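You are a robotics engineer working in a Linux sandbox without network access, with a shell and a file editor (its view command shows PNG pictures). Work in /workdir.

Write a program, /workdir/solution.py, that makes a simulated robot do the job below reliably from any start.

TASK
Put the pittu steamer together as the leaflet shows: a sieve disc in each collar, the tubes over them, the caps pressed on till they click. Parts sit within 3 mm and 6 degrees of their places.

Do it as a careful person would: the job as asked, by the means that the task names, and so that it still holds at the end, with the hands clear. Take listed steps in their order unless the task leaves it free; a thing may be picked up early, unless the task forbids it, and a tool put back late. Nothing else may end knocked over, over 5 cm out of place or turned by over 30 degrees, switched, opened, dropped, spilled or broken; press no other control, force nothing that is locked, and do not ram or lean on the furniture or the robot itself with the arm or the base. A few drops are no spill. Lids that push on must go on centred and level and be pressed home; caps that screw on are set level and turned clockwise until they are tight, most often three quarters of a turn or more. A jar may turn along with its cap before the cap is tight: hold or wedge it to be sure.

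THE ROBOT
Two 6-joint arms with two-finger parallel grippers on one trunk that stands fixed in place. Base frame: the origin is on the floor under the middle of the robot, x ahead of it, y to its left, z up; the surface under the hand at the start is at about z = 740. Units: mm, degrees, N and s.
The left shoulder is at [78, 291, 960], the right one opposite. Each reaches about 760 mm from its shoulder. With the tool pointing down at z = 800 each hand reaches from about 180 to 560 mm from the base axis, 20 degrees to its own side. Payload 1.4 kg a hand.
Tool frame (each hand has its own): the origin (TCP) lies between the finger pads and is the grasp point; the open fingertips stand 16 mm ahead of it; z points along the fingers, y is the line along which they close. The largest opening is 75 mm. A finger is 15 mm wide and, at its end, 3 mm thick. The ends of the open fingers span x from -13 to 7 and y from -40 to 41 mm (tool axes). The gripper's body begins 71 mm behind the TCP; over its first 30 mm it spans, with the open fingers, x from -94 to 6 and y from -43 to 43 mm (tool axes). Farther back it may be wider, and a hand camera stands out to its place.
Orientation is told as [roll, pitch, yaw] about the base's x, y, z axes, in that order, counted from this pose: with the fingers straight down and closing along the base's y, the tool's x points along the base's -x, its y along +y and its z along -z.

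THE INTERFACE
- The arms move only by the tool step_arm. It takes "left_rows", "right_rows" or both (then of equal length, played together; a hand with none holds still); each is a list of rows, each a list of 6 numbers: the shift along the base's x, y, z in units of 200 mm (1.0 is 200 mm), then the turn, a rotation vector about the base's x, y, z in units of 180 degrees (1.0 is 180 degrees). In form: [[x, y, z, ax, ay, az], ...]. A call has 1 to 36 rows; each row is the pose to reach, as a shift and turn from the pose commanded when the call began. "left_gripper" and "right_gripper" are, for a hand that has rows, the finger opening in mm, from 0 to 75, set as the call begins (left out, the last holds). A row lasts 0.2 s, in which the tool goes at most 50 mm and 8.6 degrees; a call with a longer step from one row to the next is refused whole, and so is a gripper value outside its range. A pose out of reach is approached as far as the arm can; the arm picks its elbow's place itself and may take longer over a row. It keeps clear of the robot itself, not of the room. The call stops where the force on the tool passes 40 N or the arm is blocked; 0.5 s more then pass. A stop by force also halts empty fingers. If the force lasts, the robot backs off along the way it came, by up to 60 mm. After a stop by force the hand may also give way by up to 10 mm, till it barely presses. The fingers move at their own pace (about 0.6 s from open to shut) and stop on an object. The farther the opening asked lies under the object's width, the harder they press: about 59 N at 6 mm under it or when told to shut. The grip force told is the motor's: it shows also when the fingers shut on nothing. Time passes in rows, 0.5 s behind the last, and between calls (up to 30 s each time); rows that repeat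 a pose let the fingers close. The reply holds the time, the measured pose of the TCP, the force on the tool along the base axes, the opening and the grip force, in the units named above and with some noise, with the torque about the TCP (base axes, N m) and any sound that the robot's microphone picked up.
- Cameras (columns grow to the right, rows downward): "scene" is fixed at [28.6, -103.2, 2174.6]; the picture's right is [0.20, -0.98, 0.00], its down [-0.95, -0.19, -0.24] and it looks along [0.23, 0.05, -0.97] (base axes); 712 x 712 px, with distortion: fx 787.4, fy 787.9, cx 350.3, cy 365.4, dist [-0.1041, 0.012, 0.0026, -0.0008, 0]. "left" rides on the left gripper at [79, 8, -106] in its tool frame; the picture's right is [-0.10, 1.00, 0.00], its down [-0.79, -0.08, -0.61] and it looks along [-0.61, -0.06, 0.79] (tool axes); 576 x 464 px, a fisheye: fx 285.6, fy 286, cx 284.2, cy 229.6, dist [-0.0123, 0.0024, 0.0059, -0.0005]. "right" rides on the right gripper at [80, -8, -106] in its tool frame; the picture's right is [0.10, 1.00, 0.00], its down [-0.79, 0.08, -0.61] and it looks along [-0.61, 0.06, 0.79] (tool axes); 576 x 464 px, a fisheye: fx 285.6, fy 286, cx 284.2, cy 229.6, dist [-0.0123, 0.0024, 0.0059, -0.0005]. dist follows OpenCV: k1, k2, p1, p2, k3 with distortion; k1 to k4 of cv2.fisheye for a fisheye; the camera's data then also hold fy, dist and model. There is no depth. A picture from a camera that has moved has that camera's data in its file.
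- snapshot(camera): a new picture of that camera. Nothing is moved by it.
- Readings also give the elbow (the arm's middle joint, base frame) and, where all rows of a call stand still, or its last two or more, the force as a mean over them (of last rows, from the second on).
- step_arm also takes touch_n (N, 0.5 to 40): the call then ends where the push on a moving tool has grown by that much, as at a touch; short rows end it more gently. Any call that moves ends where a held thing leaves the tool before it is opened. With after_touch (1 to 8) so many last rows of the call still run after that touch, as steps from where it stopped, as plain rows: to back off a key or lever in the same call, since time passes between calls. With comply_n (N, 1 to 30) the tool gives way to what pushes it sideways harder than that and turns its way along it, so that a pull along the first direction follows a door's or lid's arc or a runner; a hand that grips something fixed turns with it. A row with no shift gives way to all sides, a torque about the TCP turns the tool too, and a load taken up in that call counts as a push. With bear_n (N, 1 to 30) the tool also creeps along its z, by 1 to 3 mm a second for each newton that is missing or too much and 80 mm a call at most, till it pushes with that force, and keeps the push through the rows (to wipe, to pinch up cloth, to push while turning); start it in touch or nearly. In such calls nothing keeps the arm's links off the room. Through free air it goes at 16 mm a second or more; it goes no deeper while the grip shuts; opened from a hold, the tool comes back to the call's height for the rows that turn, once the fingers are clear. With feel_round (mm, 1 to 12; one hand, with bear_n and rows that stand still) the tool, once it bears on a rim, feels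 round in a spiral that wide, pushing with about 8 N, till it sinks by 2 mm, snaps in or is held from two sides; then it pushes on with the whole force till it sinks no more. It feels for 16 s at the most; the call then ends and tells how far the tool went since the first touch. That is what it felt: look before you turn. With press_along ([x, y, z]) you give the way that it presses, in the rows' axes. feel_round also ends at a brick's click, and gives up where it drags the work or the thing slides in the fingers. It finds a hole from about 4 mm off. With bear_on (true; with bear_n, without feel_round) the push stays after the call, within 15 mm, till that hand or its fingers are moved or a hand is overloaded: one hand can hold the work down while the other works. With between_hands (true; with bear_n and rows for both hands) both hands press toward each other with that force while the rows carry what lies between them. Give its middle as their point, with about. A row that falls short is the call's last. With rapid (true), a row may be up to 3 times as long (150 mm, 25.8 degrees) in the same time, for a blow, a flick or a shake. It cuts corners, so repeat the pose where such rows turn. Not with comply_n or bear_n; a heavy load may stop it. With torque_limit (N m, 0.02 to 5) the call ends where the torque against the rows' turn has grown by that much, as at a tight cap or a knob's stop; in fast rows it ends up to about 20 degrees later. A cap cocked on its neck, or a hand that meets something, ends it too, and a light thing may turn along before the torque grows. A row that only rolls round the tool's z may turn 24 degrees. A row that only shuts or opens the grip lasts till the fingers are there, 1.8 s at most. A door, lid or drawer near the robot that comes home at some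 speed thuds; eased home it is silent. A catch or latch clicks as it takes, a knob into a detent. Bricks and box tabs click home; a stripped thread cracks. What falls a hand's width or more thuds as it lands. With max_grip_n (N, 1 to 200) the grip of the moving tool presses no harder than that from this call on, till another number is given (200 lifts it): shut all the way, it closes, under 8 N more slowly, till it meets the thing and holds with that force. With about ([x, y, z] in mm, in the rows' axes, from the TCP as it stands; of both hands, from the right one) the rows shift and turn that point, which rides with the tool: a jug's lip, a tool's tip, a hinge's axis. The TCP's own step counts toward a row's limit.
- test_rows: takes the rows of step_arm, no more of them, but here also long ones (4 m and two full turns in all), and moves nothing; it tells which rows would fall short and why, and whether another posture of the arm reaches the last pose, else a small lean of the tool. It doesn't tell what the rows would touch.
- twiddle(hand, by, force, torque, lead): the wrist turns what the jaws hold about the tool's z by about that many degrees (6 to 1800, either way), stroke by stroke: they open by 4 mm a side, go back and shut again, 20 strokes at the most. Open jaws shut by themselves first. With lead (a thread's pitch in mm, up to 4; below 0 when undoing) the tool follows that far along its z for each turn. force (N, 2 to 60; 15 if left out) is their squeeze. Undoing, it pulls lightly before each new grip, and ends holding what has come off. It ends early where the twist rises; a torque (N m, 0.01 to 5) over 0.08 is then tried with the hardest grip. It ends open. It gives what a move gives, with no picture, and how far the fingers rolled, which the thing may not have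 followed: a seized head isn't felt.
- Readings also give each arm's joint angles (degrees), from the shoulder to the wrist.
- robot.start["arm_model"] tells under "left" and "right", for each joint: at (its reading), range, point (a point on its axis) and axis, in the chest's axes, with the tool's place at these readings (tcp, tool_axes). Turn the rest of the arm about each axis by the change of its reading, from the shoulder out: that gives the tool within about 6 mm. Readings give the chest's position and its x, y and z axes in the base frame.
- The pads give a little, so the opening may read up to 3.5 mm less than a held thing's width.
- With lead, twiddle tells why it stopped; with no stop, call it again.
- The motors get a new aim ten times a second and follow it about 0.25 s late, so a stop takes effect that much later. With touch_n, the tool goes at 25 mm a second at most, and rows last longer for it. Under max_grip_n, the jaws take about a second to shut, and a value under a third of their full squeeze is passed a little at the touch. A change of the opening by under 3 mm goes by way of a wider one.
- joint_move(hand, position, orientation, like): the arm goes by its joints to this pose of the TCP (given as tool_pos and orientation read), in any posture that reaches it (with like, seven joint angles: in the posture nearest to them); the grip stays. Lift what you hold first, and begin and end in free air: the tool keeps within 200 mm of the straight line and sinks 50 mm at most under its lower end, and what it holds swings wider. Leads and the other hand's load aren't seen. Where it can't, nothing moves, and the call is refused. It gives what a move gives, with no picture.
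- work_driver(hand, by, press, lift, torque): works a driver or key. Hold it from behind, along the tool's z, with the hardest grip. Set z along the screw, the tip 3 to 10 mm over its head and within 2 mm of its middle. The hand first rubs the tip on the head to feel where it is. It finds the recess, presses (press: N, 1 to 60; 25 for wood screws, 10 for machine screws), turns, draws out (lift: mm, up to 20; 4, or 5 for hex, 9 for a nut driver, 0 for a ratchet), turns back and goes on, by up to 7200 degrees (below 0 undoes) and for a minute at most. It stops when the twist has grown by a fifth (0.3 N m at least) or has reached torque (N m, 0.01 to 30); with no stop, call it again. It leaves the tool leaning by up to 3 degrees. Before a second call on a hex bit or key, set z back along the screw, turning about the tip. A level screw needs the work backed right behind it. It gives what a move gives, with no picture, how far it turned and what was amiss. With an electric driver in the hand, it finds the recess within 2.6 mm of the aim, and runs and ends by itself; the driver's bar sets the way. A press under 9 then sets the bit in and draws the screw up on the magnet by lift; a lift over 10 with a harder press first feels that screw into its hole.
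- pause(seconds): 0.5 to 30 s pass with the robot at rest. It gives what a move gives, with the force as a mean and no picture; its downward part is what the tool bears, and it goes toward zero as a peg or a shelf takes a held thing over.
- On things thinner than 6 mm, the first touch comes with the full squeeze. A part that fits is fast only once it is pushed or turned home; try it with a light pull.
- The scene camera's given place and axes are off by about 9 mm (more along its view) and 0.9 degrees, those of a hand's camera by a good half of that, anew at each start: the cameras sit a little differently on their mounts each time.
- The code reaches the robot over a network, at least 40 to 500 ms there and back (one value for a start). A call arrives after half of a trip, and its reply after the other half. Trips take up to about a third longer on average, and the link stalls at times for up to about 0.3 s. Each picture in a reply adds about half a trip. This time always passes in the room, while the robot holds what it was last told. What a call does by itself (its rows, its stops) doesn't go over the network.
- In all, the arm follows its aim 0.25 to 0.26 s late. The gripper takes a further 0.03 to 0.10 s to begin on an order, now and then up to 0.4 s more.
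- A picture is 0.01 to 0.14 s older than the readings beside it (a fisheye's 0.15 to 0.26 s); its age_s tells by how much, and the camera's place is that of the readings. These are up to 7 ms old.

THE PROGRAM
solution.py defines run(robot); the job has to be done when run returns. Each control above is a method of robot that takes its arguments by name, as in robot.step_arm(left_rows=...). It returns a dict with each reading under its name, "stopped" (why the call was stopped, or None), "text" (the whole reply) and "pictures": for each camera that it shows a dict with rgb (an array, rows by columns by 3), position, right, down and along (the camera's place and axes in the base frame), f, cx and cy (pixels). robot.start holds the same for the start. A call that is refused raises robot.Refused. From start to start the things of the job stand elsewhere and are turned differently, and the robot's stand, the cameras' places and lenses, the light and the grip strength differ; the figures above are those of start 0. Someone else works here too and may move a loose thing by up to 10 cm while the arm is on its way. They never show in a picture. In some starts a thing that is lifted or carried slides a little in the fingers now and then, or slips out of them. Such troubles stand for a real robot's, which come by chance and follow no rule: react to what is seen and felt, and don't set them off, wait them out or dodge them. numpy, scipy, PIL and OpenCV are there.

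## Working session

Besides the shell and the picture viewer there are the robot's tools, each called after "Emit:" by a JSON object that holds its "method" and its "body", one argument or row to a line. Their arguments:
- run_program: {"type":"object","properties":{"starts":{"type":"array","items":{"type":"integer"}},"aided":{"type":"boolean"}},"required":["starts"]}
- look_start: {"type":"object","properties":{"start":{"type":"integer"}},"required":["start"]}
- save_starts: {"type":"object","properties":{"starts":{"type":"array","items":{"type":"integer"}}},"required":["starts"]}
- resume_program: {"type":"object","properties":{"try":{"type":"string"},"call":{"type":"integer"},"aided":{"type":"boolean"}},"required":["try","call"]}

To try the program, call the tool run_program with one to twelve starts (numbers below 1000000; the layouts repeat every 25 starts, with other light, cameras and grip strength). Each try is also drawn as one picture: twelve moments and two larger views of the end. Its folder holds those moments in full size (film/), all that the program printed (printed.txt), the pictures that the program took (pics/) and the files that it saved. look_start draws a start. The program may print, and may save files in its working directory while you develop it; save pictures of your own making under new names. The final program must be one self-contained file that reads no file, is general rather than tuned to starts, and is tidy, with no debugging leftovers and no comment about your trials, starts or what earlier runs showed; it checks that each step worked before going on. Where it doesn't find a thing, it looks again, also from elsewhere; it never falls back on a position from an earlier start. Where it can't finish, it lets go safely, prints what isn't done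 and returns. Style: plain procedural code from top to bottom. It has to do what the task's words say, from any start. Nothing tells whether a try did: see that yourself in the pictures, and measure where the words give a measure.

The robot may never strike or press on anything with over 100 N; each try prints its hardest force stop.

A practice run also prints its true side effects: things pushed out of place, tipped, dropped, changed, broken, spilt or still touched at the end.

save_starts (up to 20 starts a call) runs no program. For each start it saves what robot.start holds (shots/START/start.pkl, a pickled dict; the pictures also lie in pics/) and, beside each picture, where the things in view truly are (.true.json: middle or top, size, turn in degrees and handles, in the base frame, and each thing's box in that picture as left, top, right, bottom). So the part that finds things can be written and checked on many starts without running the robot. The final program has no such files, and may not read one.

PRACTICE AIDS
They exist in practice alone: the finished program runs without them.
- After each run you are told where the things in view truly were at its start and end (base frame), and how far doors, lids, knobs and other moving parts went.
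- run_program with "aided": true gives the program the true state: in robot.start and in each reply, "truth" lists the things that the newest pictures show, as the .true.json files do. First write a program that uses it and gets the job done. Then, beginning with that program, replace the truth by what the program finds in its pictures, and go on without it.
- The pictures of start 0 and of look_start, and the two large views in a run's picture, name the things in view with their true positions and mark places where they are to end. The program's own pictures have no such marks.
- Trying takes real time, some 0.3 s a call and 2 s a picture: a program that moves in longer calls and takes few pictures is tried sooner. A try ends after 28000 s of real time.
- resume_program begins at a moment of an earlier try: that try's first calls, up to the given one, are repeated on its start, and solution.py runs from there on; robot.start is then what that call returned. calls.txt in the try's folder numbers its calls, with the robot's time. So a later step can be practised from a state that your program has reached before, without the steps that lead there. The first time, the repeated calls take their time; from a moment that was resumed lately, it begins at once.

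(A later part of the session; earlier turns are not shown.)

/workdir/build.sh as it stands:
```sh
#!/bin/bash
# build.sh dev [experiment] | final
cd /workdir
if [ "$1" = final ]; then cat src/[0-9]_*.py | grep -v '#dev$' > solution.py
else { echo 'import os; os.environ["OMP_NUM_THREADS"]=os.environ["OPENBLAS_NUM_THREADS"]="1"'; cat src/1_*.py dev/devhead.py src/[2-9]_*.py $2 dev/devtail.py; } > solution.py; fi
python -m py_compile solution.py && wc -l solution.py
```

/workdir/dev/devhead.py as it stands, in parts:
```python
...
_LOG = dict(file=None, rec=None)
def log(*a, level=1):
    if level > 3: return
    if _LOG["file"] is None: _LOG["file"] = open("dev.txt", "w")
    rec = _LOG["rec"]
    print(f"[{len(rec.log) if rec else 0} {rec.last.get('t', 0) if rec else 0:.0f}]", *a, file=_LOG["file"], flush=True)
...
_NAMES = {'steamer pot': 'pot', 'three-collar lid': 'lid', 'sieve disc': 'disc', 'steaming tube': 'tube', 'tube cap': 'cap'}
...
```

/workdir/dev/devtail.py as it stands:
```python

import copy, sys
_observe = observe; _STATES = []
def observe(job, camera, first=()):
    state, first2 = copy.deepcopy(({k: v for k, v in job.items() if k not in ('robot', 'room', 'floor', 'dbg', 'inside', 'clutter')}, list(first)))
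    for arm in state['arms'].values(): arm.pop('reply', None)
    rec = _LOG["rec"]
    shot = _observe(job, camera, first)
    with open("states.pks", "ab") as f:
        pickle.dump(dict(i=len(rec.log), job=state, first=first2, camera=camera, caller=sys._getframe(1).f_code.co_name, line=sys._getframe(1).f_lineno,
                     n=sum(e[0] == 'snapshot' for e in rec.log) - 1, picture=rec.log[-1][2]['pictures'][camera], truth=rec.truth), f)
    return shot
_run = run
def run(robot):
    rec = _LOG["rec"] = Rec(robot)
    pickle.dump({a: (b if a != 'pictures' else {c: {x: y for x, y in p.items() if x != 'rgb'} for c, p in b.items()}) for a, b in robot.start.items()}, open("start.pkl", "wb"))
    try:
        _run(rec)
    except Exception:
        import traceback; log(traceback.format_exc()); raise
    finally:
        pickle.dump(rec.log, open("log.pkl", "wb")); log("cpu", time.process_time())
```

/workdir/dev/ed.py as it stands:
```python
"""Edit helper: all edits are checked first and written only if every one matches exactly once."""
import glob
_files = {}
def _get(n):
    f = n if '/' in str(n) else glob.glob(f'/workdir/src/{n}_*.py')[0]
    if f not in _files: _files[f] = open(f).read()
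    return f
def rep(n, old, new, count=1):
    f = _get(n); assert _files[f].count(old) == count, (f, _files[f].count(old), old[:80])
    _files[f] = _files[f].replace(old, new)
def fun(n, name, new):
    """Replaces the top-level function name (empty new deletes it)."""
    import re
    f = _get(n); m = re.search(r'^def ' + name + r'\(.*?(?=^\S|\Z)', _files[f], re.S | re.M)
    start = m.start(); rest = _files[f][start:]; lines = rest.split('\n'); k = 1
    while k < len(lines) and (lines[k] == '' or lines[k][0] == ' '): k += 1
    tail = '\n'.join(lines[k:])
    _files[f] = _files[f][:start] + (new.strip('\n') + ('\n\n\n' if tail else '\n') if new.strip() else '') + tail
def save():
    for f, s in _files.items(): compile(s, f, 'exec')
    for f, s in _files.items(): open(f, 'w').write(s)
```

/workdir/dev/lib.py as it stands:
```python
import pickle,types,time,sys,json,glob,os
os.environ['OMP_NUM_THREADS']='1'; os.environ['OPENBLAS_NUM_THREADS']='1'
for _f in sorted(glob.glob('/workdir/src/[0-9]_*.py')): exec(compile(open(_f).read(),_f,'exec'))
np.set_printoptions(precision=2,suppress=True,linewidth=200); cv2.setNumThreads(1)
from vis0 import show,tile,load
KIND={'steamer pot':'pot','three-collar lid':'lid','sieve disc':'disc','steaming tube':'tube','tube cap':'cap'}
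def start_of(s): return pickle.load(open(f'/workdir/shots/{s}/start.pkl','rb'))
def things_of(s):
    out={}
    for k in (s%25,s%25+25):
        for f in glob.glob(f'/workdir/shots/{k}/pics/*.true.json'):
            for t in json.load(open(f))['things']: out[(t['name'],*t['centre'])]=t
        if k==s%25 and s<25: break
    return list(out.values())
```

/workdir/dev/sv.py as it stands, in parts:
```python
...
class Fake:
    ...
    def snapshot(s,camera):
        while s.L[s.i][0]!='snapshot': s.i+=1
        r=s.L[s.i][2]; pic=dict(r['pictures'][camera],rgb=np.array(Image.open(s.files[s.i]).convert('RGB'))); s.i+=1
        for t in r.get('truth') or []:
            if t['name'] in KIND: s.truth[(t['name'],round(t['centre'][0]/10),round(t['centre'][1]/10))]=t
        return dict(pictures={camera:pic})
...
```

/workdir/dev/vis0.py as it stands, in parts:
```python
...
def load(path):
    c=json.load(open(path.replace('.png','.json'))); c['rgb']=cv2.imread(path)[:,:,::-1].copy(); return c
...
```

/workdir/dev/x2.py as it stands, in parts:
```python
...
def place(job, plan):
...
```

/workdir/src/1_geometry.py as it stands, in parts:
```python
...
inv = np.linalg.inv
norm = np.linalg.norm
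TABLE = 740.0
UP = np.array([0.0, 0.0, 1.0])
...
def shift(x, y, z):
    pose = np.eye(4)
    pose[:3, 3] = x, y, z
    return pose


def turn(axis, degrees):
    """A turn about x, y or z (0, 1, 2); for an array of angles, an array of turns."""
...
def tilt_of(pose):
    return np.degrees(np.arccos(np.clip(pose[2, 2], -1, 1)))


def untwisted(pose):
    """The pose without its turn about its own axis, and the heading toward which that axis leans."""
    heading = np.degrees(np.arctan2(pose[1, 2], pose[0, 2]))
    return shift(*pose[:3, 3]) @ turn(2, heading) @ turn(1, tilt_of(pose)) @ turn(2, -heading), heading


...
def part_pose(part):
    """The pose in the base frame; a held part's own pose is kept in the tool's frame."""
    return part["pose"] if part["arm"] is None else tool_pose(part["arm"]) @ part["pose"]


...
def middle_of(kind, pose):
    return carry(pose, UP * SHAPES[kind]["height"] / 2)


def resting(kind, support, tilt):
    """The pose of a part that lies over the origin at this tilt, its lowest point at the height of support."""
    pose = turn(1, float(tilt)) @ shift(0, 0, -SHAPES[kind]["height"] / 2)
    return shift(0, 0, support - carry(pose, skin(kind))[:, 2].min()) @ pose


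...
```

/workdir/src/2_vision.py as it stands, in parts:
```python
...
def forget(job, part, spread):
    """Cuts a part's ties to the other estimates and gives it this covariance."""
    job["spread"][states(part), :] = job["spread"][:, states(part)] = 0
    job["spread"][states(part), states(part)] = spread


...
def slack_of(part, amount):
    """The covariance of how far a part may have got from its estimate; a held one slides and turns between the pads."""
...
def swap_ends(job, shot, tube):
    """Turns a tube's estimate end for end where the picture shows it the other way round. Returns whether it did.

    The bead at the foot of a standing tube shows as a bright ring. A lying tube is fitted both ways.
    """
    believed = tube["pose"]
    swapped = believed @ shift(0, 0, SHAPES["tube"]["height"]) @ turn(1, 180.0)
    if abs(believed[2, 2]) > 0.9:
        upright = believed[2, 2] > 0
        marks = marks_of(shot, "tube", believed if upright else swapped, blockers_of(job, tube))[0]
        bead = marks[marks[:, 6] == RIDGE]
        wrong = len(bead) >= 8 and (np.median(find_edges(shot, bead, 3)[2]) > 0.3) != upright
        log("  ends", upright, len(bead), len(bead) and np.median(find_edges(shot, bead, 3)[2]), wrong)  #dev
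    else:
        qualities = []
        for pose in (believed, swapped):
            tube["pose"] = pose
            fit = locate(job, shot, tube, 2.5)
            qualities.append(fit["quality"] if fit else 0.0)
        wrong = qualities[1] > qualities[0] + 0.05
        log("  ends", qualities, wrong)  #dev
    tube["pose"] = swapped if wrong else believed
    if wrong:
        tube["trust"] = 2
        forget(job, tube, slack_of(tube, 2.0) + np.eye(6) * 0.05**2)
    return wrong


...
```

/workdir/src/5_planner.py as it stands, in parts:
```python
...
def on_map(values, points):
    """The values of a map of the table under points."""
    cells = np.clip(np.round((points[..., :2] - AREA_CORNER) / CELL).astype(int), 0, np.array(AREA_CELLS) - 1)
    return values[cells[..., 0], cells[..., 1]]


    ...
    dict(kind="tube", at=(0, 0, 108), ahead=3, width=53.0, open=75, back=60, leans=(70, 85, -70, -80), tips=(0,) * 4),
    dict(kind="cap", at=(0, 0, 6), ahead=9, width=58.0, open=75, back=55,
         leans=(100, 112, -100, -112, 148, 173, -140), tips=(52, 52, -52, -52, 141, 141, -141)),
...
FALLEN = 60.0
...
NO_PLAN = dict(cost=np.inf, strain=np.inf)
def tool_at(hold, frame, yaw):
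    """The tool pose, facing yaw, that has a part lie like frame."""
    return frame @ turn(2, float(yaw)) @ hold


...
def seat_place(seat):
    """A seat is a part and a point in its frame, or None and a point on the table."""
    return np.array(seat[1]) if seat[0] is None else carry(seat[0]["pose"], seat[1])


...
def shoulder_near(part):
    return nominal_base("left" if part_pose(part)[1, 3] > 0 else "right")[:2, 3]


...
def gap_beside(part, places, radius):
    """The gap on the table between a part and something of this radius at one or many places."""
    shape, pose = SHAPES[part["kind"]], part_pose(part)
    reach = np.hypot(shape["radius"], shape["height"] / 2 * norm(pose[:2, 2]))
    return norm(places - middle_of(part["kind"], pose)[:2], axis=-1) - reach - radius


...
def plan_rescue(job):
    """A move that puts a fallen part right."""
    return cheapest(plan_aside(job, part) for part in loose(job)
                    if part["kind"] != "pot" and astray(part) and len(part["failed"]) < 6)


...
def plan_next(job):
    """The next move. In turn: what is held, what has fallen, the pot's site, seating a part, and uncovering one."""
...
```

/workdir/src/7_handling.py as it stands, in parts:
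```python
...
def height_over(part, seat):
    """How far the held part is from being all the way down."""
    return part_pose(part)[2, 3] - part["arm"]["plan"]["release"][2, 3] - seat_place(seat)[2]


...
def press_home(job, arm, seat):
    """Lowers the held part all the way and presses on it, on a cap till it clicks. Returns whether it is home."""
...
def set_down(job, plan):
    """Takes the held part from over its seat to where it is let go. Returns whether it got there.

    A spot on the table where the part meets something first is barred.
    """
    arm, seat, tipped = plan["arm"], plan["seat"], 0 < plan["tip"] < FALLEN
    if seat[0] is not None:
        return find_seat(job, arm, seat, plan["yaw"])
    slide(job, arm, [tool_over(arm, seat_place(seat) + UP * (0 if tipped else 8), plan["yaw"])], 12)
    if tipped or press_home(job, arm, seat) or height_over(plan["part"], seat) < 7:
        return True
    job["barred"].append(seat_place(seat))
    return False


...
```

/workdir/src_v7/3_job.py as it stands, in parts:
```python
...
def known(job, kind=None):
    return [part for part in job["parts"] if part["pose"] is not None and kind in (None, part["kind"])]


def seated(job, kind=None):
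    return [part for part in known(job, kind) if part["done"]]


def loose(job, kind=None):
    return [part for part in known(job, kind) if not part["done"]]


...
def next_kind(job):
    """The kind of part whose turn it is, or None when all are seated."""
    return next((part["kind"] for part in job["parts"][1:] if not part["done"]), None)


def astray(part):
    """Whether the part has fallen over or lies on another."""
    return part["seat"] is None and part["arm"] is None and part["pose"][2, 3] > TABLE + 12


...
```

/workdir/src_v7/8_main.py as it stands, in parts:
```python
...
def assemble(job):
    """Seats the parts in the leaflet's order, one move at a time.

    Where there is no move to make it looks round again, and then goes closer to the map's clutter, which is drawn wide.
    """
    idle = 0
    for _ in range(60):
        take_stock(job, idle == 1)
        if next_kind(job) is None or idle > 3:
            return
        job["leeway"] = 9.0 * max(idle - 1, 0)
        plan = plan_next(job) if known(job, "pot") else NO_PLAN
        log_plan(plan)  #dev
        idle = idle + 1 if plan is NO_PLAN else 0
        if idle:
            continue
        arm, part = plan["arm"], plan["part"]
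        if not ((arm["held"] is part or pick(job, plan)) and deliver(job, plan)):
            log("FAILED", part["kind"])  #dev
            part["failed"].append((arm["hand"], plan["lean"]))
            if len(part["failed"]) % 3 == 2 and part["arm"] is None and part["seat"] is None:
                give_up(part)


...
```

```bash
cd /workdir/dev; cat > /tmp/p2.py <<'E'
from ed import *
rep(5,'''    dict(kind="cap", at=(0, 0, 6), ahead=9''','''    dict(kind="tube", at=(0, 0, 50), ahead=3, width=59.0, open=75, back=80, leans=(-110, -125), tips=(-90, -90)),
    dict(kind="cap", at=(0, 0, 6), ahead=9''')
save()
E
PYTHONPATH=. python /tmp/p2.py; cat > k11.py <<'E'
from t16 import *
def chain(seed):
    job,f=pickle.load(open(f'/tmp/flip{seed%25}.pkl','rb')); t=time.time(); rng=np.random.default_rng(seed)
    if seed>=25:
        for _ in range(500):
            p=np.array([rng.uniform(330,560),rng.uniform(-540,450)])
            if on_map(job['floor'],p)>75 and all(gap_beside(o,p,65)>5 for o in known(job) if o is not f): break
        h=rng.uniform(-180,180); f['pose']=shift(*p,0)@turn(2,h)@resting('tube',TABLE,90)
    out=[f"{seed} {middle_of('tube',f['pose'])[:2].round()} h{untwisted(f['pose'])[1]:.0f}"]
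    for n in range(6):
        if not astray(f): break
        for lee in (0,9,18):
            job["leeway"]=lee; p=plan_next(job)
            if p is not NO_PLAN: break
        if p['cost']==np.inf: out.append('STUCK'); break
        part=p['part']; place=seat_place(p['seat'])
        part['pose']=tool_at(p['release']@p['hold'],shift(*place),p['yaw'])@inv(p['grasp'])
        out.append(f"{'>%d,%d'%tuple(place[:2])} {p['arm']['hand'][0]}{p['lean']}/{p['tip']:.0f} {p['cost']-p['strain']:.0f}+{p['strain']:.0f}"+(f" h{untwisted(f['pose'])[1]:.0f}" if p['tip'] else ' UP') if part is f else 'other')
        if BAR and p['tip']>FALLEN: job['barred'].append(place)
        part['seat']=p['seat'] if p['seat'][0] is not None else None; part['moves']+=1; part['done']=part['seat'] is not None
    print(' | '.join(out),f'{time.time()-t:.0f}s',flush=True)
BAR=len(sys.argv)>3
if __name__=='__main__':
    from multiprocessing import Pool
    Pool(2).map(chain,range(int(sys.argv[1]),int(sys.argv[2])),1)
E
time timeout 500 python k11.py 0 60
```

```text
0 [ 490. -290.] h-168 | >330,-470 r-110/90 89+133 h-122 | >490,-290 r-110/90 76+133 h91 | >450,230 r65/0 57+16 UP 7s
1 [ 450. -290.] h14 | >370,-590 r-110/90 78+133 h47 | >450,-290 r-92/90 67+127 h91 | >370,-590 r-92/90 70+128 h47 | >450,-290 r-92/90 67+127 h91 | >370,-590 r-92/90 70+128 h47 | >450,-290 r-92/90 67+127 h91 12s
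2 [490. 210.] h-52 | >490,330 l-110/90 66+133 h-86 | >450,490 l50/0 54+9 UP 6s
3 [430. 251.] h-99 | >490,350 l125/90 61+127 h-83 | >430,490 l50/0 52+9 UP 5s
4 [ 451. -290.] h-174 | >570,-310 r-110/90 70+136 h-76 | >410,-310 r100/90 74+119 h-92 | >490,290 r85/0 62+23 UP 5s
5 [ 490. -310.] h-79 | >390,-370 r-110/90 91+138 h48 | >510,-270 r65/0 44+18 UP 5s
7 [ 490. -310.] h47 | >450,-410 r-110/90 92+133 h74 | >470,-250 r50/0 63+9 UP 4s
6 [ 510. -269.] h-87 | >430,-470 r-110/90 87+133 h-115 | >510,-270 r-110/90 75+144 h94 | >430,-470 r-110/90 76+133 h-115 | >510,-270 r-110/90 75+144 h94 | >430,-470 r-110/90 76+133 h-115 | >510,-270 r-110/90 75+144 h94 7s
9 [ 410. -549.] h-111 | >410,-390 r125/90 72+133 h-104 | >410,-550 r50/0 53+9 UP 2s
8 [490. 210.] h-45 | >490,330 l-110/90 63+133 h-86 | >450,490 l50/0 53+9 UP 4s
10 [ 430. -290.] h-43 | >490,290 l-110/90 69+133 h89 | >470,450 l50/0 58+9 UP 4s
11 [490. 290.] h67 | >470,430 l125/90 64+127 h-72 | >490,270 l50/0 52+9 UP 4s
12 [ 310. -650.] h135 | >370,-470 r-110/90 83+135 h-119 | >310,-650 r50/0 81+11 UP 3s
14 [489. 211.] h-28 | >490,330 l-110/90 81+133 h-86 | >470,490 l50/0 70+9 UP 4s
13 [ 490. -289.] h-107 | >370,-290 r-110/90 93+133 h92 | >490,290 r85/0 73+23 UP 7s
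15 [ 550. -250.] h29 | >390,-410 r-110/90 76+134 h-108 | >550,-250 r-92/90 72+130 h-69 | >390,-410 r-80/0 101+75 UP 6s
16 [ 470. -430.] h135 | >430,-270 r-110/90 65+141 h65 | >470,-430 r100/90 53+118 h72 | >390,-570 r65/0 52+18 UP 8s
17 [ 410. -530.] h32 | >530,-430 r-110/90 80+135 h-90 | >410,-530 r125/90 67+134 h-123 | >530,-430 r50/0 72+9 UP 5s
18 [490. 250.] h-121 | >490,-290 r-110/90 66+133 h91 | >490,250 r65/0 55+17 UP 3s
19 [450. 130.] h34 | >470,-450 r-110/90 63+133 h-110 | >590,-270 r65/0 60+16 UP 4s
20 [490. 210.] h139 | >490,330 l-110/90 71+133 h-86 | >450,490 l50/0 63+9 UP 5s
21 [ 491. -349.] h-133 | >490,-230 r125/90 54+140 h-81 | >550,-370 r65/0 53+14 UP 4s
22 [490. 290.] h-43 | >410,210 l-110/90 91+135 h61 | >490,350 l65/0 59+18 UP 4s
23 [ 509. -250.] h-1 | >490,290 l-110/90 87+133 h89 | >470,450 l50/0 56+9 UP 4s
25 [558. 239.] h-136 | >450,470 l-60/0 57+43 UP 2s
24 [ 470. -430.] h-81 | >530,-330 r-110/90 91+144 h-79 | >490,290 r85/0 63+25 UP 3s
26 [ 443. -308.] h-156 | >430,-510 r-50/0 53+37 UP 2s
27 [544. 242.] h-176 | >490,390 l-50/0 45+37 UP 2s
29 [ 449. -277.] h-133 | >370,-490 r-50/0 55+39 UP 2s
28 [526. 336.] h96 | >450,490 l65/0 51+18 UP 3s
31 [466. 434.] h74 | >490,270 l100/90 63+118 h-94 | >470,430 l50/0 61+9 UP 3s
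30 [510. 319.] h-62 | >470,170 l100/90 68+118 h-108 | >490,330 l100/90 67+118 h-86 | >470,170 l50/0 62+9 UP 4s
32 [488. 423.] h168 | >490,250 l-50/0 63+39 UP 1s
34 [441. 241.] h137 | >470,430 l-50/0 61+40 UP 2s
33 [ 539. -288.] h32 | >370,-410 r100/90 70+118 h70 | >510,-310 r70/0 48+20 UP 4s
35 [545. 397.] h-145 | >470,170 l-50/0 52+37 UP 2s
36 [453. 327.] h-91 | >470,170 l50/0 55+9 UP 2s
38 [ 442. -293.] h79 | >490,290 r85/0 62+23 UP 2s
37 [492. 115.] h-155 | >330,-410 r-50/0 83+34 UP 3s
39 [463. 243.] h-126 | >470,430 l50/0 70+9 UP 2s
40 [489. 373.] h-9 | >510,210 l100/90 48+118 h-101 | >410,410 l-80/0 83+65 UP 3s
41 [549. 220.] h-135 | >470,350 l-50/0 56+39 UP 2s
42 [527. 150.] h-146 | >490,310 l-50/0 54+39 UP 2s
43 [ 465. -318.] h91 | >490,250 r65/0 55+17 UP 3s
44 [367. 309.] h-121 | >370,-330 l70/0 63+17 UP 4s
45 [506. 264.] h4 | >470,430 l100/90 58+118 h108 | >490,270 l50/0 59+9 UP 2s
46 [475. 228.] h4 | >490,390 l100/90 45+118 h102 | >490,230 l50/0 50+9 UP 3s
47 [501. 206.] h-13 | >490,370 l100/90 58+118 h-81 | >490,210 l50/0 65+9 UP 3s
48 [480. 314.] h32 | >450,470 l100/90 57+118 h-66 | >490,290 l50/0 52+9 UP 2s
49 [509. 446.] h3 | >490,290 l100/90 42+118 h-91 | >470,450 l50/0 50+9 UP 3s
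51 [ 389. -320.] h103 | >490,-450 r65/0 56+18 UP 3s
52 [457. 419.] h-37 | >490,-310 l85/0 45+35 UP 1s
50 [511. 285.] h17 | >470,450 l100/90 53+118 h110 | >490,290 l100/90 61+118 h-91 | >470,450 l65/0 57+18 UP 6s
53 [333. 172.] h-61 | >490,290 l125/90 54+127 h89 | >470,450 l50/0 49+9 UP 2s
54 [543. 382.] h-9 | >490,230 l100/90 54+118 h81 | >490,390 l50/0 56+9 UP 4s
55 [521. 322.] h-101 | >470,170 l50/0 64+9 UP 2s
56 [556. 177.] h16 | >490,330 l125/90 66+127 h-86 | >450,490 l50/0 63+9 UP 3s
57 [548. 412.] h18 | >490,270 l100/90 69+118 h-94 | >490,-310 l85/0 65+30 UP 3s
58 [401. 331.] h-92 | >470,190 l50/0 52+9 UP 3s
59 [465. 278.] h-138 | >410,150 l-50/0 75+39 UP 2s
real	1m48.921s
user	2m47.035s
sys	0m0.513s
```

```bash
cd /workdir/dev; cat > /tmp/p3.py <<'E'
from ed import *
rep(2,'''qualities[0] + 0.05
''','''qualities[0] + 0.05 * max(len(tube["failed"]), 1)
''')
rep(5,'''astray(part) and len(part["failed"]) < 6)''','''astray(part) and len(part["failed"]) < 8)''')
rep(7,'''    A spot on the table where the part meets something first is barred.
''','''    A spot on the table is barred where the part meets something first, or cannot be stood upright at once.
''')
rep(7,'''    if tipped or press_home(job, arm, seat) or height_over(plan["part"], seat) < 7:
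        return True
    job["barred"].append(seat_place(seat))
    return False
''','''    down = tipped or press_home(job, arm, seat) or height_over(plan["part"], seat) < 7
    if not down or plan["tip"] > FALLEN:
        job["barred"].append(seat_place(seat))
    return down
''')
rep(8,'''        if next_kind(job) is None or idle > 3:
''','''        if next_kind(job) is None or idle > 3 or any(len(part["failed"]) > 10 for part in job["parts"]):
''')
save()
E
PYTHONPATH=. python /tmp/p3.py; timeout 200 python k11.py 0 8 bar
cat > x8.py <<'E'

# experiment: a tube is handled with its ends mixed up, and the program has to notice and put it right
def truths(job, kind):
    job["robot"].snapshot(camera="scene")
    return [(t["centre"], t["tilt"]) for t in _LOG["rec"].truth or [] if _NAMES.get(t["name"]) == kind]
_plan_next, _X = plan_next, dict(part=None, armed=False)
def plan_next(job):
    rng = np.random.default_rng(int(abs(job["robot"].start["left_tool_pos"][0]) * 10))
    when, lying = rng.integers(0, 3), rng.random() < 0.34
    if _X["part"] is None and next_kind(job) == "tube" and len(seated(job, "tube")) == when and all(a["held"] is None for a in job["arms"].values()):
        part = _X["part"] = min(loose(job, "tube"), key=lambda p: abs(norm(p["pose"][:2, 3] - shoulder_near(p)) - 430))
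        part["pose"] = part["pose"] @ shift(0, 0, 125) @ turn(1, 180.0)
        forget(job, part, slack_of(part, 2.0) + np.eye(6) * 0.05**2)
        log("DROPPED mixed up, lying", lying)
    part = _X["part"]
    if part is not None and not _X["armed"] and part["pose"] is not None and part["arm"] is None and tilt_of(part["pose"]) < (120 if lying else 20):
        _X["armed"] = True; part.update(hunts=[np.eye(4)], failed=[("left", 1)], moves=1 - lying); job["barred"] = []
        log("DROPPED armed")
    if part is not None and not part["done"]: log("TRUTH", truths(job, "tube"), "believed", part["pose"] is not None and round(tilt_of(part_pose(part))))
    return _plan_next(job)
E
cd /workdir; ./build.sh dev dev/x8.py
```

```text
0 [ 490. -290.] h-168 | >330,-470 r-110/90 89+133 h-122 | >490,-290 r-110/90 76+133 h91 | >450,230 r65/0 57+16 UP 5s
1 [ 450. -290.] h14 | >370,-590 r-110/90 78+133 h47 | >450,-290 r-92/90 67+127 h91 | >490,-450 r125/90 72+126 h-109 | >350,-290 r-110/90 93+133 h92 | other | >390,-490 r-60/0 85+45 UP 9s
2 [490. 210.] h-52 | >490,330 l-110/90 66+133 h-86 | >450,490 l50/0 54+9 UP 7s
3 [430. 251.] h-99 | >490,350 l125/90 61+127 h-83 | >430,490 l50/0 52+9 UP 5s
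5 [ 490. -310.] h-79 | >390,-370 r-110/90 91+138 h48 | >510,-270 r65/0 44+18 UP 5s
4 [ 451. -290.] h-174 | >570,-310 r-110/90 70+136 h-76 | >410,-310 r100/90 74+119 h-92 | >490,290 r85/0 62+23 UP 7s
7 [ 490. -310.] h47 | >450,-410 r-110/90 92+133 h74 | >470,-250 r50/0 63+9 UP 3s
6 [ 510. -269.] h-87 | >430,-470 r-110/90 87+133 h-115 | >510,-270 r-110/90 75+144 h94 | other | STUCK 5s
2184 solution.py
```

```bash
cd /workdir; cat >> dev/x8.py <<'E'
class _Enough(Exception): pass
_plan_next2, _assemble = plan_next, assemble
def plan_next(job):
    if next_kind(job) == "cap" or _X["part"] is not None and _X["part"]["done"] or len(_LOG["rec"].log) > 520: raise _Enough
    return _plan_next2(job)
def assemble(job):
    try: _assemble(job)
    except _Enough: log("TRUTH end", truths(job, "tube"))
E
./build.sh dev dev/x8.py; python - <<'E'
import pickle,numpy as np,os
for s in range(40):
    f=f'/workdir/shots/{s}/start.pkl'
    if os.path.exists(f):
        rng=np.random.default_rng(int(abs(pickle.load(open(f,'rb'))['left_tool_pos'][0])*10)); print((s,int(rng.integers(0,3)),rng.random()<0.34),end=' ')
E
```

```text
2192 solution.py
(0, 2, True) (1, 1, True) (2, 1, False) (3, 0, True) (4, 2, False) (5, 2, False) (6, 2, True) (7, 2, True) (8, 1, False) (9, 1, False) (10, 2, False) (11, 0, True) (12, 1, False) (13, 2, False) (14, 1, False) (15, 2, False) (16, 2, True) (17, 1, True) (18, 2, False) (19, 1, False) (20, 2, True) (21, 1, False) (22, 1, True) (23, 1, True) (24, 1, True) (25, 2, False) (26, 1, False) (27, 0, False) (28, 0, True) (29, 0, False) (30, 0, False) (31, 1, True) (32, 1, False) (33, 1, True) (34, 2, False) (35, 2, False) (36, 1, False) (37, 1, False) (38, 0, True) (39, 2, False) 
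```

Emit:
{"method": "run_program", "body": {
  "starts": [2,3,9,29,14,22],
  "aided": true
}}

```text
start 2: the program ran to its end; ended at 872 s after 333 calls; force stops 0; side effects: none; picture: runs/030_start2/film.png
truly, at the start (base frame, mm): steamer pot middle [543.0, 6.0, 781.0], turned -80.0 degrees; three-collar lid middle [521.0, 387.0, 753.0], turned -6.0 degrees; sieve disc middle [376.0, 355.0, 751.0], turned 170.0 degrees; steaming tube middle [570.0, -198.0, 802.0], turned -41.0 degrees; sieve disc middle [358.0, 463.0, 751.0], turned -177.0 degrees; steaming tube middle [527.0, -304.0, 802.0], turned 63.0 degrees; sieve disc middle [600.0, 164.0, 751.0], turned 99.0 degrees; steaming tube middle [739.0, -294.0, 802.0], turned -38.0 degrees; tube cap middle [322.0, 92.0, 755.0], turned 38.0 degrees; tube cap middle [446.0, -155.0, 755.0], turned -7.0 degrees; tube cap middle [316.0, -205.0, 755.0], turned 153.0 degrees; stove wick middle [360.0, -574.0, 774.0], turned -90.0 degrees; stove wick middle [400.0, -574.0, 774.0], turned -90.0 degrees; wide pierced sleeve middle [495.0, -495.0, 778.0], turned -90.0 degrees; stove wick middle [360.0, -610.0, 774.0], turned -90.0 degrees; stove wick middle [400.0, -610.0, 774.0], turned -90.0 degrees
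truly, at the end (base frame, mm): steamer pot middle [407.0, -20.0, 781.0], turned -90.0 degrees; three-collar lid middle [406.0, -19.0, 827.0], turned -43.0 degrees; sieve disc middle [441.0, 19.0, 846.0], turned 123.0 degrees; steaming tube middle [422.0, -69.0, 887.0], turned -51.0 degrees; sieve disc middle [422.0, -69.0, 846.0], turned 109.0 degrees; steaming tube middle [442.0, 19.0, 887.0], turned 103.0 degrees; sieve disc middle [356.0, -8.0, 846.0], turned 67.0 degrees; steaming tube middle [739.0, -294.0, 802.0], turned -38.0 degrees; tube cap middle [322.0, 92.0, 755.0], turned 38.0 degrees; tube cap middle [446.0, -155.0, 755.0], turned -7.0 degrees; tube cap middle [316.0, -205.0, 755.0], turned 153.0 degrees; stove wick middle [360.0, -574.0, 774.0], turned -90.0 degrees; stove wick middle [400.0, -574.0, 774.0], turned -90.0 degrees; wide pierced sleeve middle [495.0, -495.0, 778.0], turned -90.0 degrees; stove wick middle [360.0, -610.0, 774.0], turned -90.0 degrees; stove wick middle [400.0, -610.0, 774.0], turned -90.0 degrees
Not in place: tube, cap, cap, cap

start 3: the program ran to its end; ended at 655 s after 245 calls; force stops 0; side effects: none; picture: runs/030_start3/film.png
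truly, at the start (base frame, mm): steamer pot middle [504.0, -51.0, 781.0], turned 84.0 degrees; three-collar lid middle [481.0, 332.0, 753.0], turned 95.0 degrees; sieve disc middle [295.0, 159.0, 751.0], turned -50.0 degrees; steaming tube middle [520.0, -250.0, 802.0], turned -14.0 degrees; sieve disc middle [283.0, -8.0, 751.0], turned -178.0 degrees; steaming tube middle [421.0, -309.0, 802.0], turned 1.0 degrees; sieve disc middle [495.0, 169.0, 751.0], turned 121.0 degrees; steaming tube middle [535.0, -366.0, 802.0], turned -111.0 degrees; tube cap middle [335.0, -103.0, 755.0], turned 163.0 degrees; tube cap middle [427.0, -220.0, 755.0], turned -111.0 degrees; tube cap middle [298.0, -298.0, 755.0], turned 26.0 degrees; leaflet middle [734.0, 14.0, 873.0], turned -93.0 degrees
truly, at the end (base frame, mm): steamer pot middle [418.0, 7.0, 781.0], turned 75.0 degrees; three-collar lid middle [418.0, 6.0, 827.0], turned 81.0 degrees; sieve disc middle [436.0, -43.0, 846.0], turned -79.0 degrees; steaming tube middle [451.0, 46.0, 887.0], turned -12.0 degrees; sieve disc middle [367.0, 14.0, 846.0], turned -147.0 degrees; steaming tube middle [421.0, -309.0, 802.0], turned 1.0 degrees; steaming tube middle [535.0, -366.0, 802.0], turned -111.0 degrees; tube cap middle [335.0, -103.0, 755.0], turned 163.0 degrees; tube cap middle [427.0, -220.0, 755.0], turned -111.0 degrees; tube cap middle [298.0, -298.0, 755.0], turned 26.0 degrees; wide pierced sleeve middle [445.0, -545.0, 778.0], turned -90.0 degrees; stove wick middle [310.0, -624.0, 774.0], turned -90.0 degrees; stove wick middle [350.0, -624.0, 774.0], turned -90.0 degrees; stove wick middle [310.0, -660.0, 774.0], turned -90.0 degrees; stove wick middle [350.0, -660.0, 774.0], turned -90.0 degrees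; wick block middle [330.0, -660.0, 753.0], turned -90.0 degrees
Not in place: tube, tube, cap, cap, cap

start 9: the program ran to its end; ended at 926 s after 351 calls; force stops 0; side effects: none; picture: runs/030_start9/film.png
truly, at the start (base frame, mm): steamer pot middle [609.0, -66.0, 781.0], turned -82.0 degrees; three-collar lid middle [608.0, 234.0, 753.0], turned -94.0 degrees; sieve disc middle [388.0, 47.0, 751.0], turned 133.0 degrees; steaming tube middle [566.0, -240.0, 802.0], turned 125.0 degrees; sieve disc middle [442.0, 261.0, 751.0], turned -3.0 degrees; steaming tube middle [744.0, -340.0, 802.0], turned -50.0 degrees; sieve disc middle [403.0, 380.0, 751.0], turned 26.0 degrees; steaming tube middle [673.0, -448.0, 802.0], turned 65.0 degrees; tube cap middle [390.0, -70.0, 755.0], turned -105.0 degrees; tube cap middle [457.0, -282.0, 755.0], turned -62.0 degrees; tube cap middle [486.0, -459.0, 755.0], turned 80.0 degrees; stove wick middle [410.0, -674.0, 774.0], turned -90.0 degrees; stove wick middle [450.0, -674.0, 774.0], turned -90.0 degrees; stove wick middle [410.0, -710.0, 774.0], turned -90.0 degrees; wide pierced sleeve middle [545.0, -595.0, 778.0], turned -90.0 degrees; stove wick middle [450.0, -710.0, 774.0], turned -90.0 degrees
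truly, at the end (base frame, mm): steamer pot middle [446.0, -68.0, 781.0], turned -92.0 degrees; three-collar lid middle [447.0, -68.0, 827.0], turned -104.0 degrees; sieve disc middle [498.0, -81.0, 846.0], turned 149.0 degrees; steaming tube middle [498.0, -80.0, 887.0], turned 141.0 degrees; sieve disc middle [411.0, -106.0, 846.0], turned -40.0 degrees; steaming tube middle [744.0, -340.0, 802.0], turned -50.0 degrees; sieve disc middle [432.0, -18.0, 846.0], turned -28.0 degrees; steaming tube middle [433.0, -19.0, 887.0], turned 95.0 degrees; tube cap middle [548.0, -348.0, 755.0], turned -146.0 degrees; tube cap middle [457.0, -282.0, 755.0], turned -62.0 degrees; tube cap middle [485.0, -459.0, 755.0], turned 80.0 degrees
Not in place: tube, cap, cap, cap

start 29: the program ran to its end; ended at 790 s after 306 calls; force stops 0; side effects: none; picture: runs/030_start29/film.png
truly, at the start (base frame, mm): steamer pot middle [541.0, -10.0, 781.0], turned -95.0 degrees; three-collar lid middle [537.0, 237.0, 753.0], turned 12.0 degrees; sieve disc middle [314.0, 67.0, 751.0], turned 78.0 degrees; steaming tube middle [603.0, -183.0, 802.0], turned -89.0 degrees; sieve disc middle [353.0, 196.0, 751.0], turned -83.0 degrees; steaming tube middle [619.0, -304.0, 802.0], turned 40.0 degrees; sieve disc middle [363.0, 288.0, 751.0], turned 22.0 degrees; steaming tube middle [503.0, -282.0, 802.0], turned -22.0 degrees; tube cap middle [516.0, -193.0, 755.0], turned 81.0 degrees; tube cap middle [385.0, -84.0, 755.0], turned -3.0 degrees; tube cap middle [386.0, -181.0, 755.0], turned 28.0 degrees; stove wick middle [360.0, -624.0, 774.0], turned -90.0 degrees; stove wick middle [400.0, -624.0, 774.0], turned -90.0 degrees; stove wick middle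 [360.0, -660.0, 774.0], turned -90.0 degrees; wide pierced sleeve middle [495.0, -545.0, 778.0], turned -90.0 degrees; stove wick middle [400.0, -660.0, 774.0], turned -90.0 degrees
truly, at the end (base frame, mm): steamer pot middle [407.0, -41.0, 781.0], turned -92.0 degrees; three-collar lid middle [408.0, -41.0, 827.0], turned -45.0 degrees; steaming tube middle [444.0, -5.0, 887.0], turned -64.0 degrees; steaming tube middle [422.0, -91.0, 887.0], turned 110.0 degrees; steaming tube middle [357.0, -28.0, 887.0], turned -94.0 degrees; tube cap middle [516.0, -193.0, 755.0], turned 81.0 degrees; tube cap middle [470.0, -407.0, 755.0], turned -52.0 degrees; tube cap middle [386.0, -181.0, 755.0], turned 28.0 degrees; stove wick middle [360.0, -624.0, 774.0], turned -90.0 degrees; wide pierced sleeve middle [495.0, -545.0, 778.0], turned -90.0 degrees; stove wick middle [400.0, -624.0, 774.0], turned -90.0 degrees; stove wick middle [360.0, -660.0, 774.0], turned -90.0 degrees; stove wick middle [400.0, -660.0, 774.0], turned -90.0 degrees
Not in place: cap, cap, cap

start 14: the program ran to its end; ended at 769 s after 306 calls; force stops 0; side effects: none; picture: runs/030_start14/film.png
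truly, at the start (base frame, mm): steamer pot middle [629.0, 14.0, 781.0], turned -96.0 degrees; three-collar lid middle [652.0, 247.0, 753.0], turned -2.0 degrees; sieve disc middle [437.0, -281.0, 751.0], turned 172.0 degrees; steaming tube middle [639.0, -260.0, 802.0], turned 57.0 degrees; sieve disc middle [494.0, 213.0, 751.0], turned -169.0 degrees; steaming tube middle [775.0, -295.0, 802.0], turned -36.0 degrees; sieve disc middle [473.0, 299.0, 751.0], turned -146.0 degrees; steaming tube middle [528.0, -322.0, 802.0], turned 173.0 degrees; tube cap middle [447.0, -20.0, 755.0], turned 19.0 degrees; tube cap middle [488.0, -171.0, 755.0], turned -41.0 degrees; tube cap middle [435.0, -363.0, 755.0], turned -158.0 degrees; stove wick middle [460.0, -624.0, 774.0], turned -90.0 degrees; stove wick middle [460.0, -660.0, 774.0], turned -90.0 degrees; stove wick middle [500.0, -624.0, 774.0], turned -90.0 degrees; stove wick middle [460.0, -696.0, 774.0], turned -90.0 degrees; wick block middle [480.0, -660.0, 753.0], turned -90.0 degrees
truly, at the end (base frame, mm): steamer pot middle [498.0, -35.0, 781.0], turned -125.0 degrees; three-collar lid middle [499.0, -35.0, 827.0], turned -38.0 degrees; sieve disc middle [519.0, -83.0, 846.0], turned -166.0 degrees; steaming tube middle [447.0, -28.0, 887.0], turned -77.0 degrees; sieve disc middle [531.0, 5.0, 846.0], turned 170.0 degrees; steaming tube middle [775.0, -295.0, 802.0], turned -36.0 degrees; sieve disc middle [447.0, -28.0, 846.0], turned 173.0 degrees; steaming tube middle [530.0, 6.0, 887.0], turned -152.0 degrees; tube cap middle [466.0, -472.0, 755.0], turned -40.0 degrees; tube cap middle [488.0, -171.0, 755.0], turned -41.0 degrees; tube cap middle [435.0, -363.0, 755.0], turned -158.0 degrees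; stove wick middle [460.0, -624.0, 774.0], turned -90.0 degrees
Not in place: tube, cap, cap, cap

start 22: the program ran to its end; ended at 829 s after 301 calls; force stops 0; side effects: none; picture: runs/030_start22/film.png
truly, at the start (base frame, mm): steamer pot middle [571.0, -41.0, 781.0], turned 95.0 degrees; three-collar lid middle [583.0, 260.0, 753.0], turned 88.0 degrees; sieve disc middle [425.0, 79.0, 751.0], turned -94.0 degrees; steaming tube middle [636.0, -256.0, 802.0], turned -34.0 degrees; sieve disc middle [384.0, -25.0, 751.0], turned 2.0 degrees; steaming tube middle [807.0, -377.0, 802.0], turned -115.0 degrees; sieve disc middle [404.0, 332.0, 751.0], turned -45.0 degrees; steaming tube middle [534.0, -271.0, 802.0], turned -18.0 degrees; tube cap middle [406.0, -176.0, 755.0], turned -156.0 degrees; tube cap middle [580.0, -372.0, 755.0], turned -105.0 degrees; tube cap middle [396.0, -313.0, 755.0], turned -15.0 degrees; stove wick middle [410.0, -674.0, 774.0], turned -90.0 degrees; stove wick middle [450.0, -674.0, 774.0], turned -90.0 degrees; stove wick middle [410.0, -710.0, 774.0], turned -90.0 degrees; stove wick middle [450.0, -710.0, 774.0], turned -90.0 degrees; wick block middle [430.0, -710.0, 753.0], turned -90.0 degrees
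truly, at the end (base frame, mm): steamer pot middle [464.0, -43.0, 781.0], turned 99.0 degrees; three-collar lid middle [464.0, -44.0, 827.0], turned 79.0 degrees; sieve disc middle [413.0, -35.0, 846.0], turned -66.0 degrees; steaming tube middle [481.0, -93.0, 887.0], turned -9.0 degrees; sieve disc middle [481.0, -93.0, 846.0], turned -12.0 degrees; steaming tube middle [807.0, -377.0, 802.0], turned -115.0 degrees; sieve disc middle [498.0, -5.0, 846.0], turned -85.0 degrees; steaming tube middle [498.0, -5.0, 887.0], turned 13.0 degrees; tube cap middle [406.0, -176.0, 755.0], turned -156.0 degrees; tube cap middle [580.0, -372.0, 755.0], turned -105.0 degrees; tube cap middle [396.0, -313.0, 755.0], turned -15.0 degrees
Not in place: tube, cap, cap, cap
```

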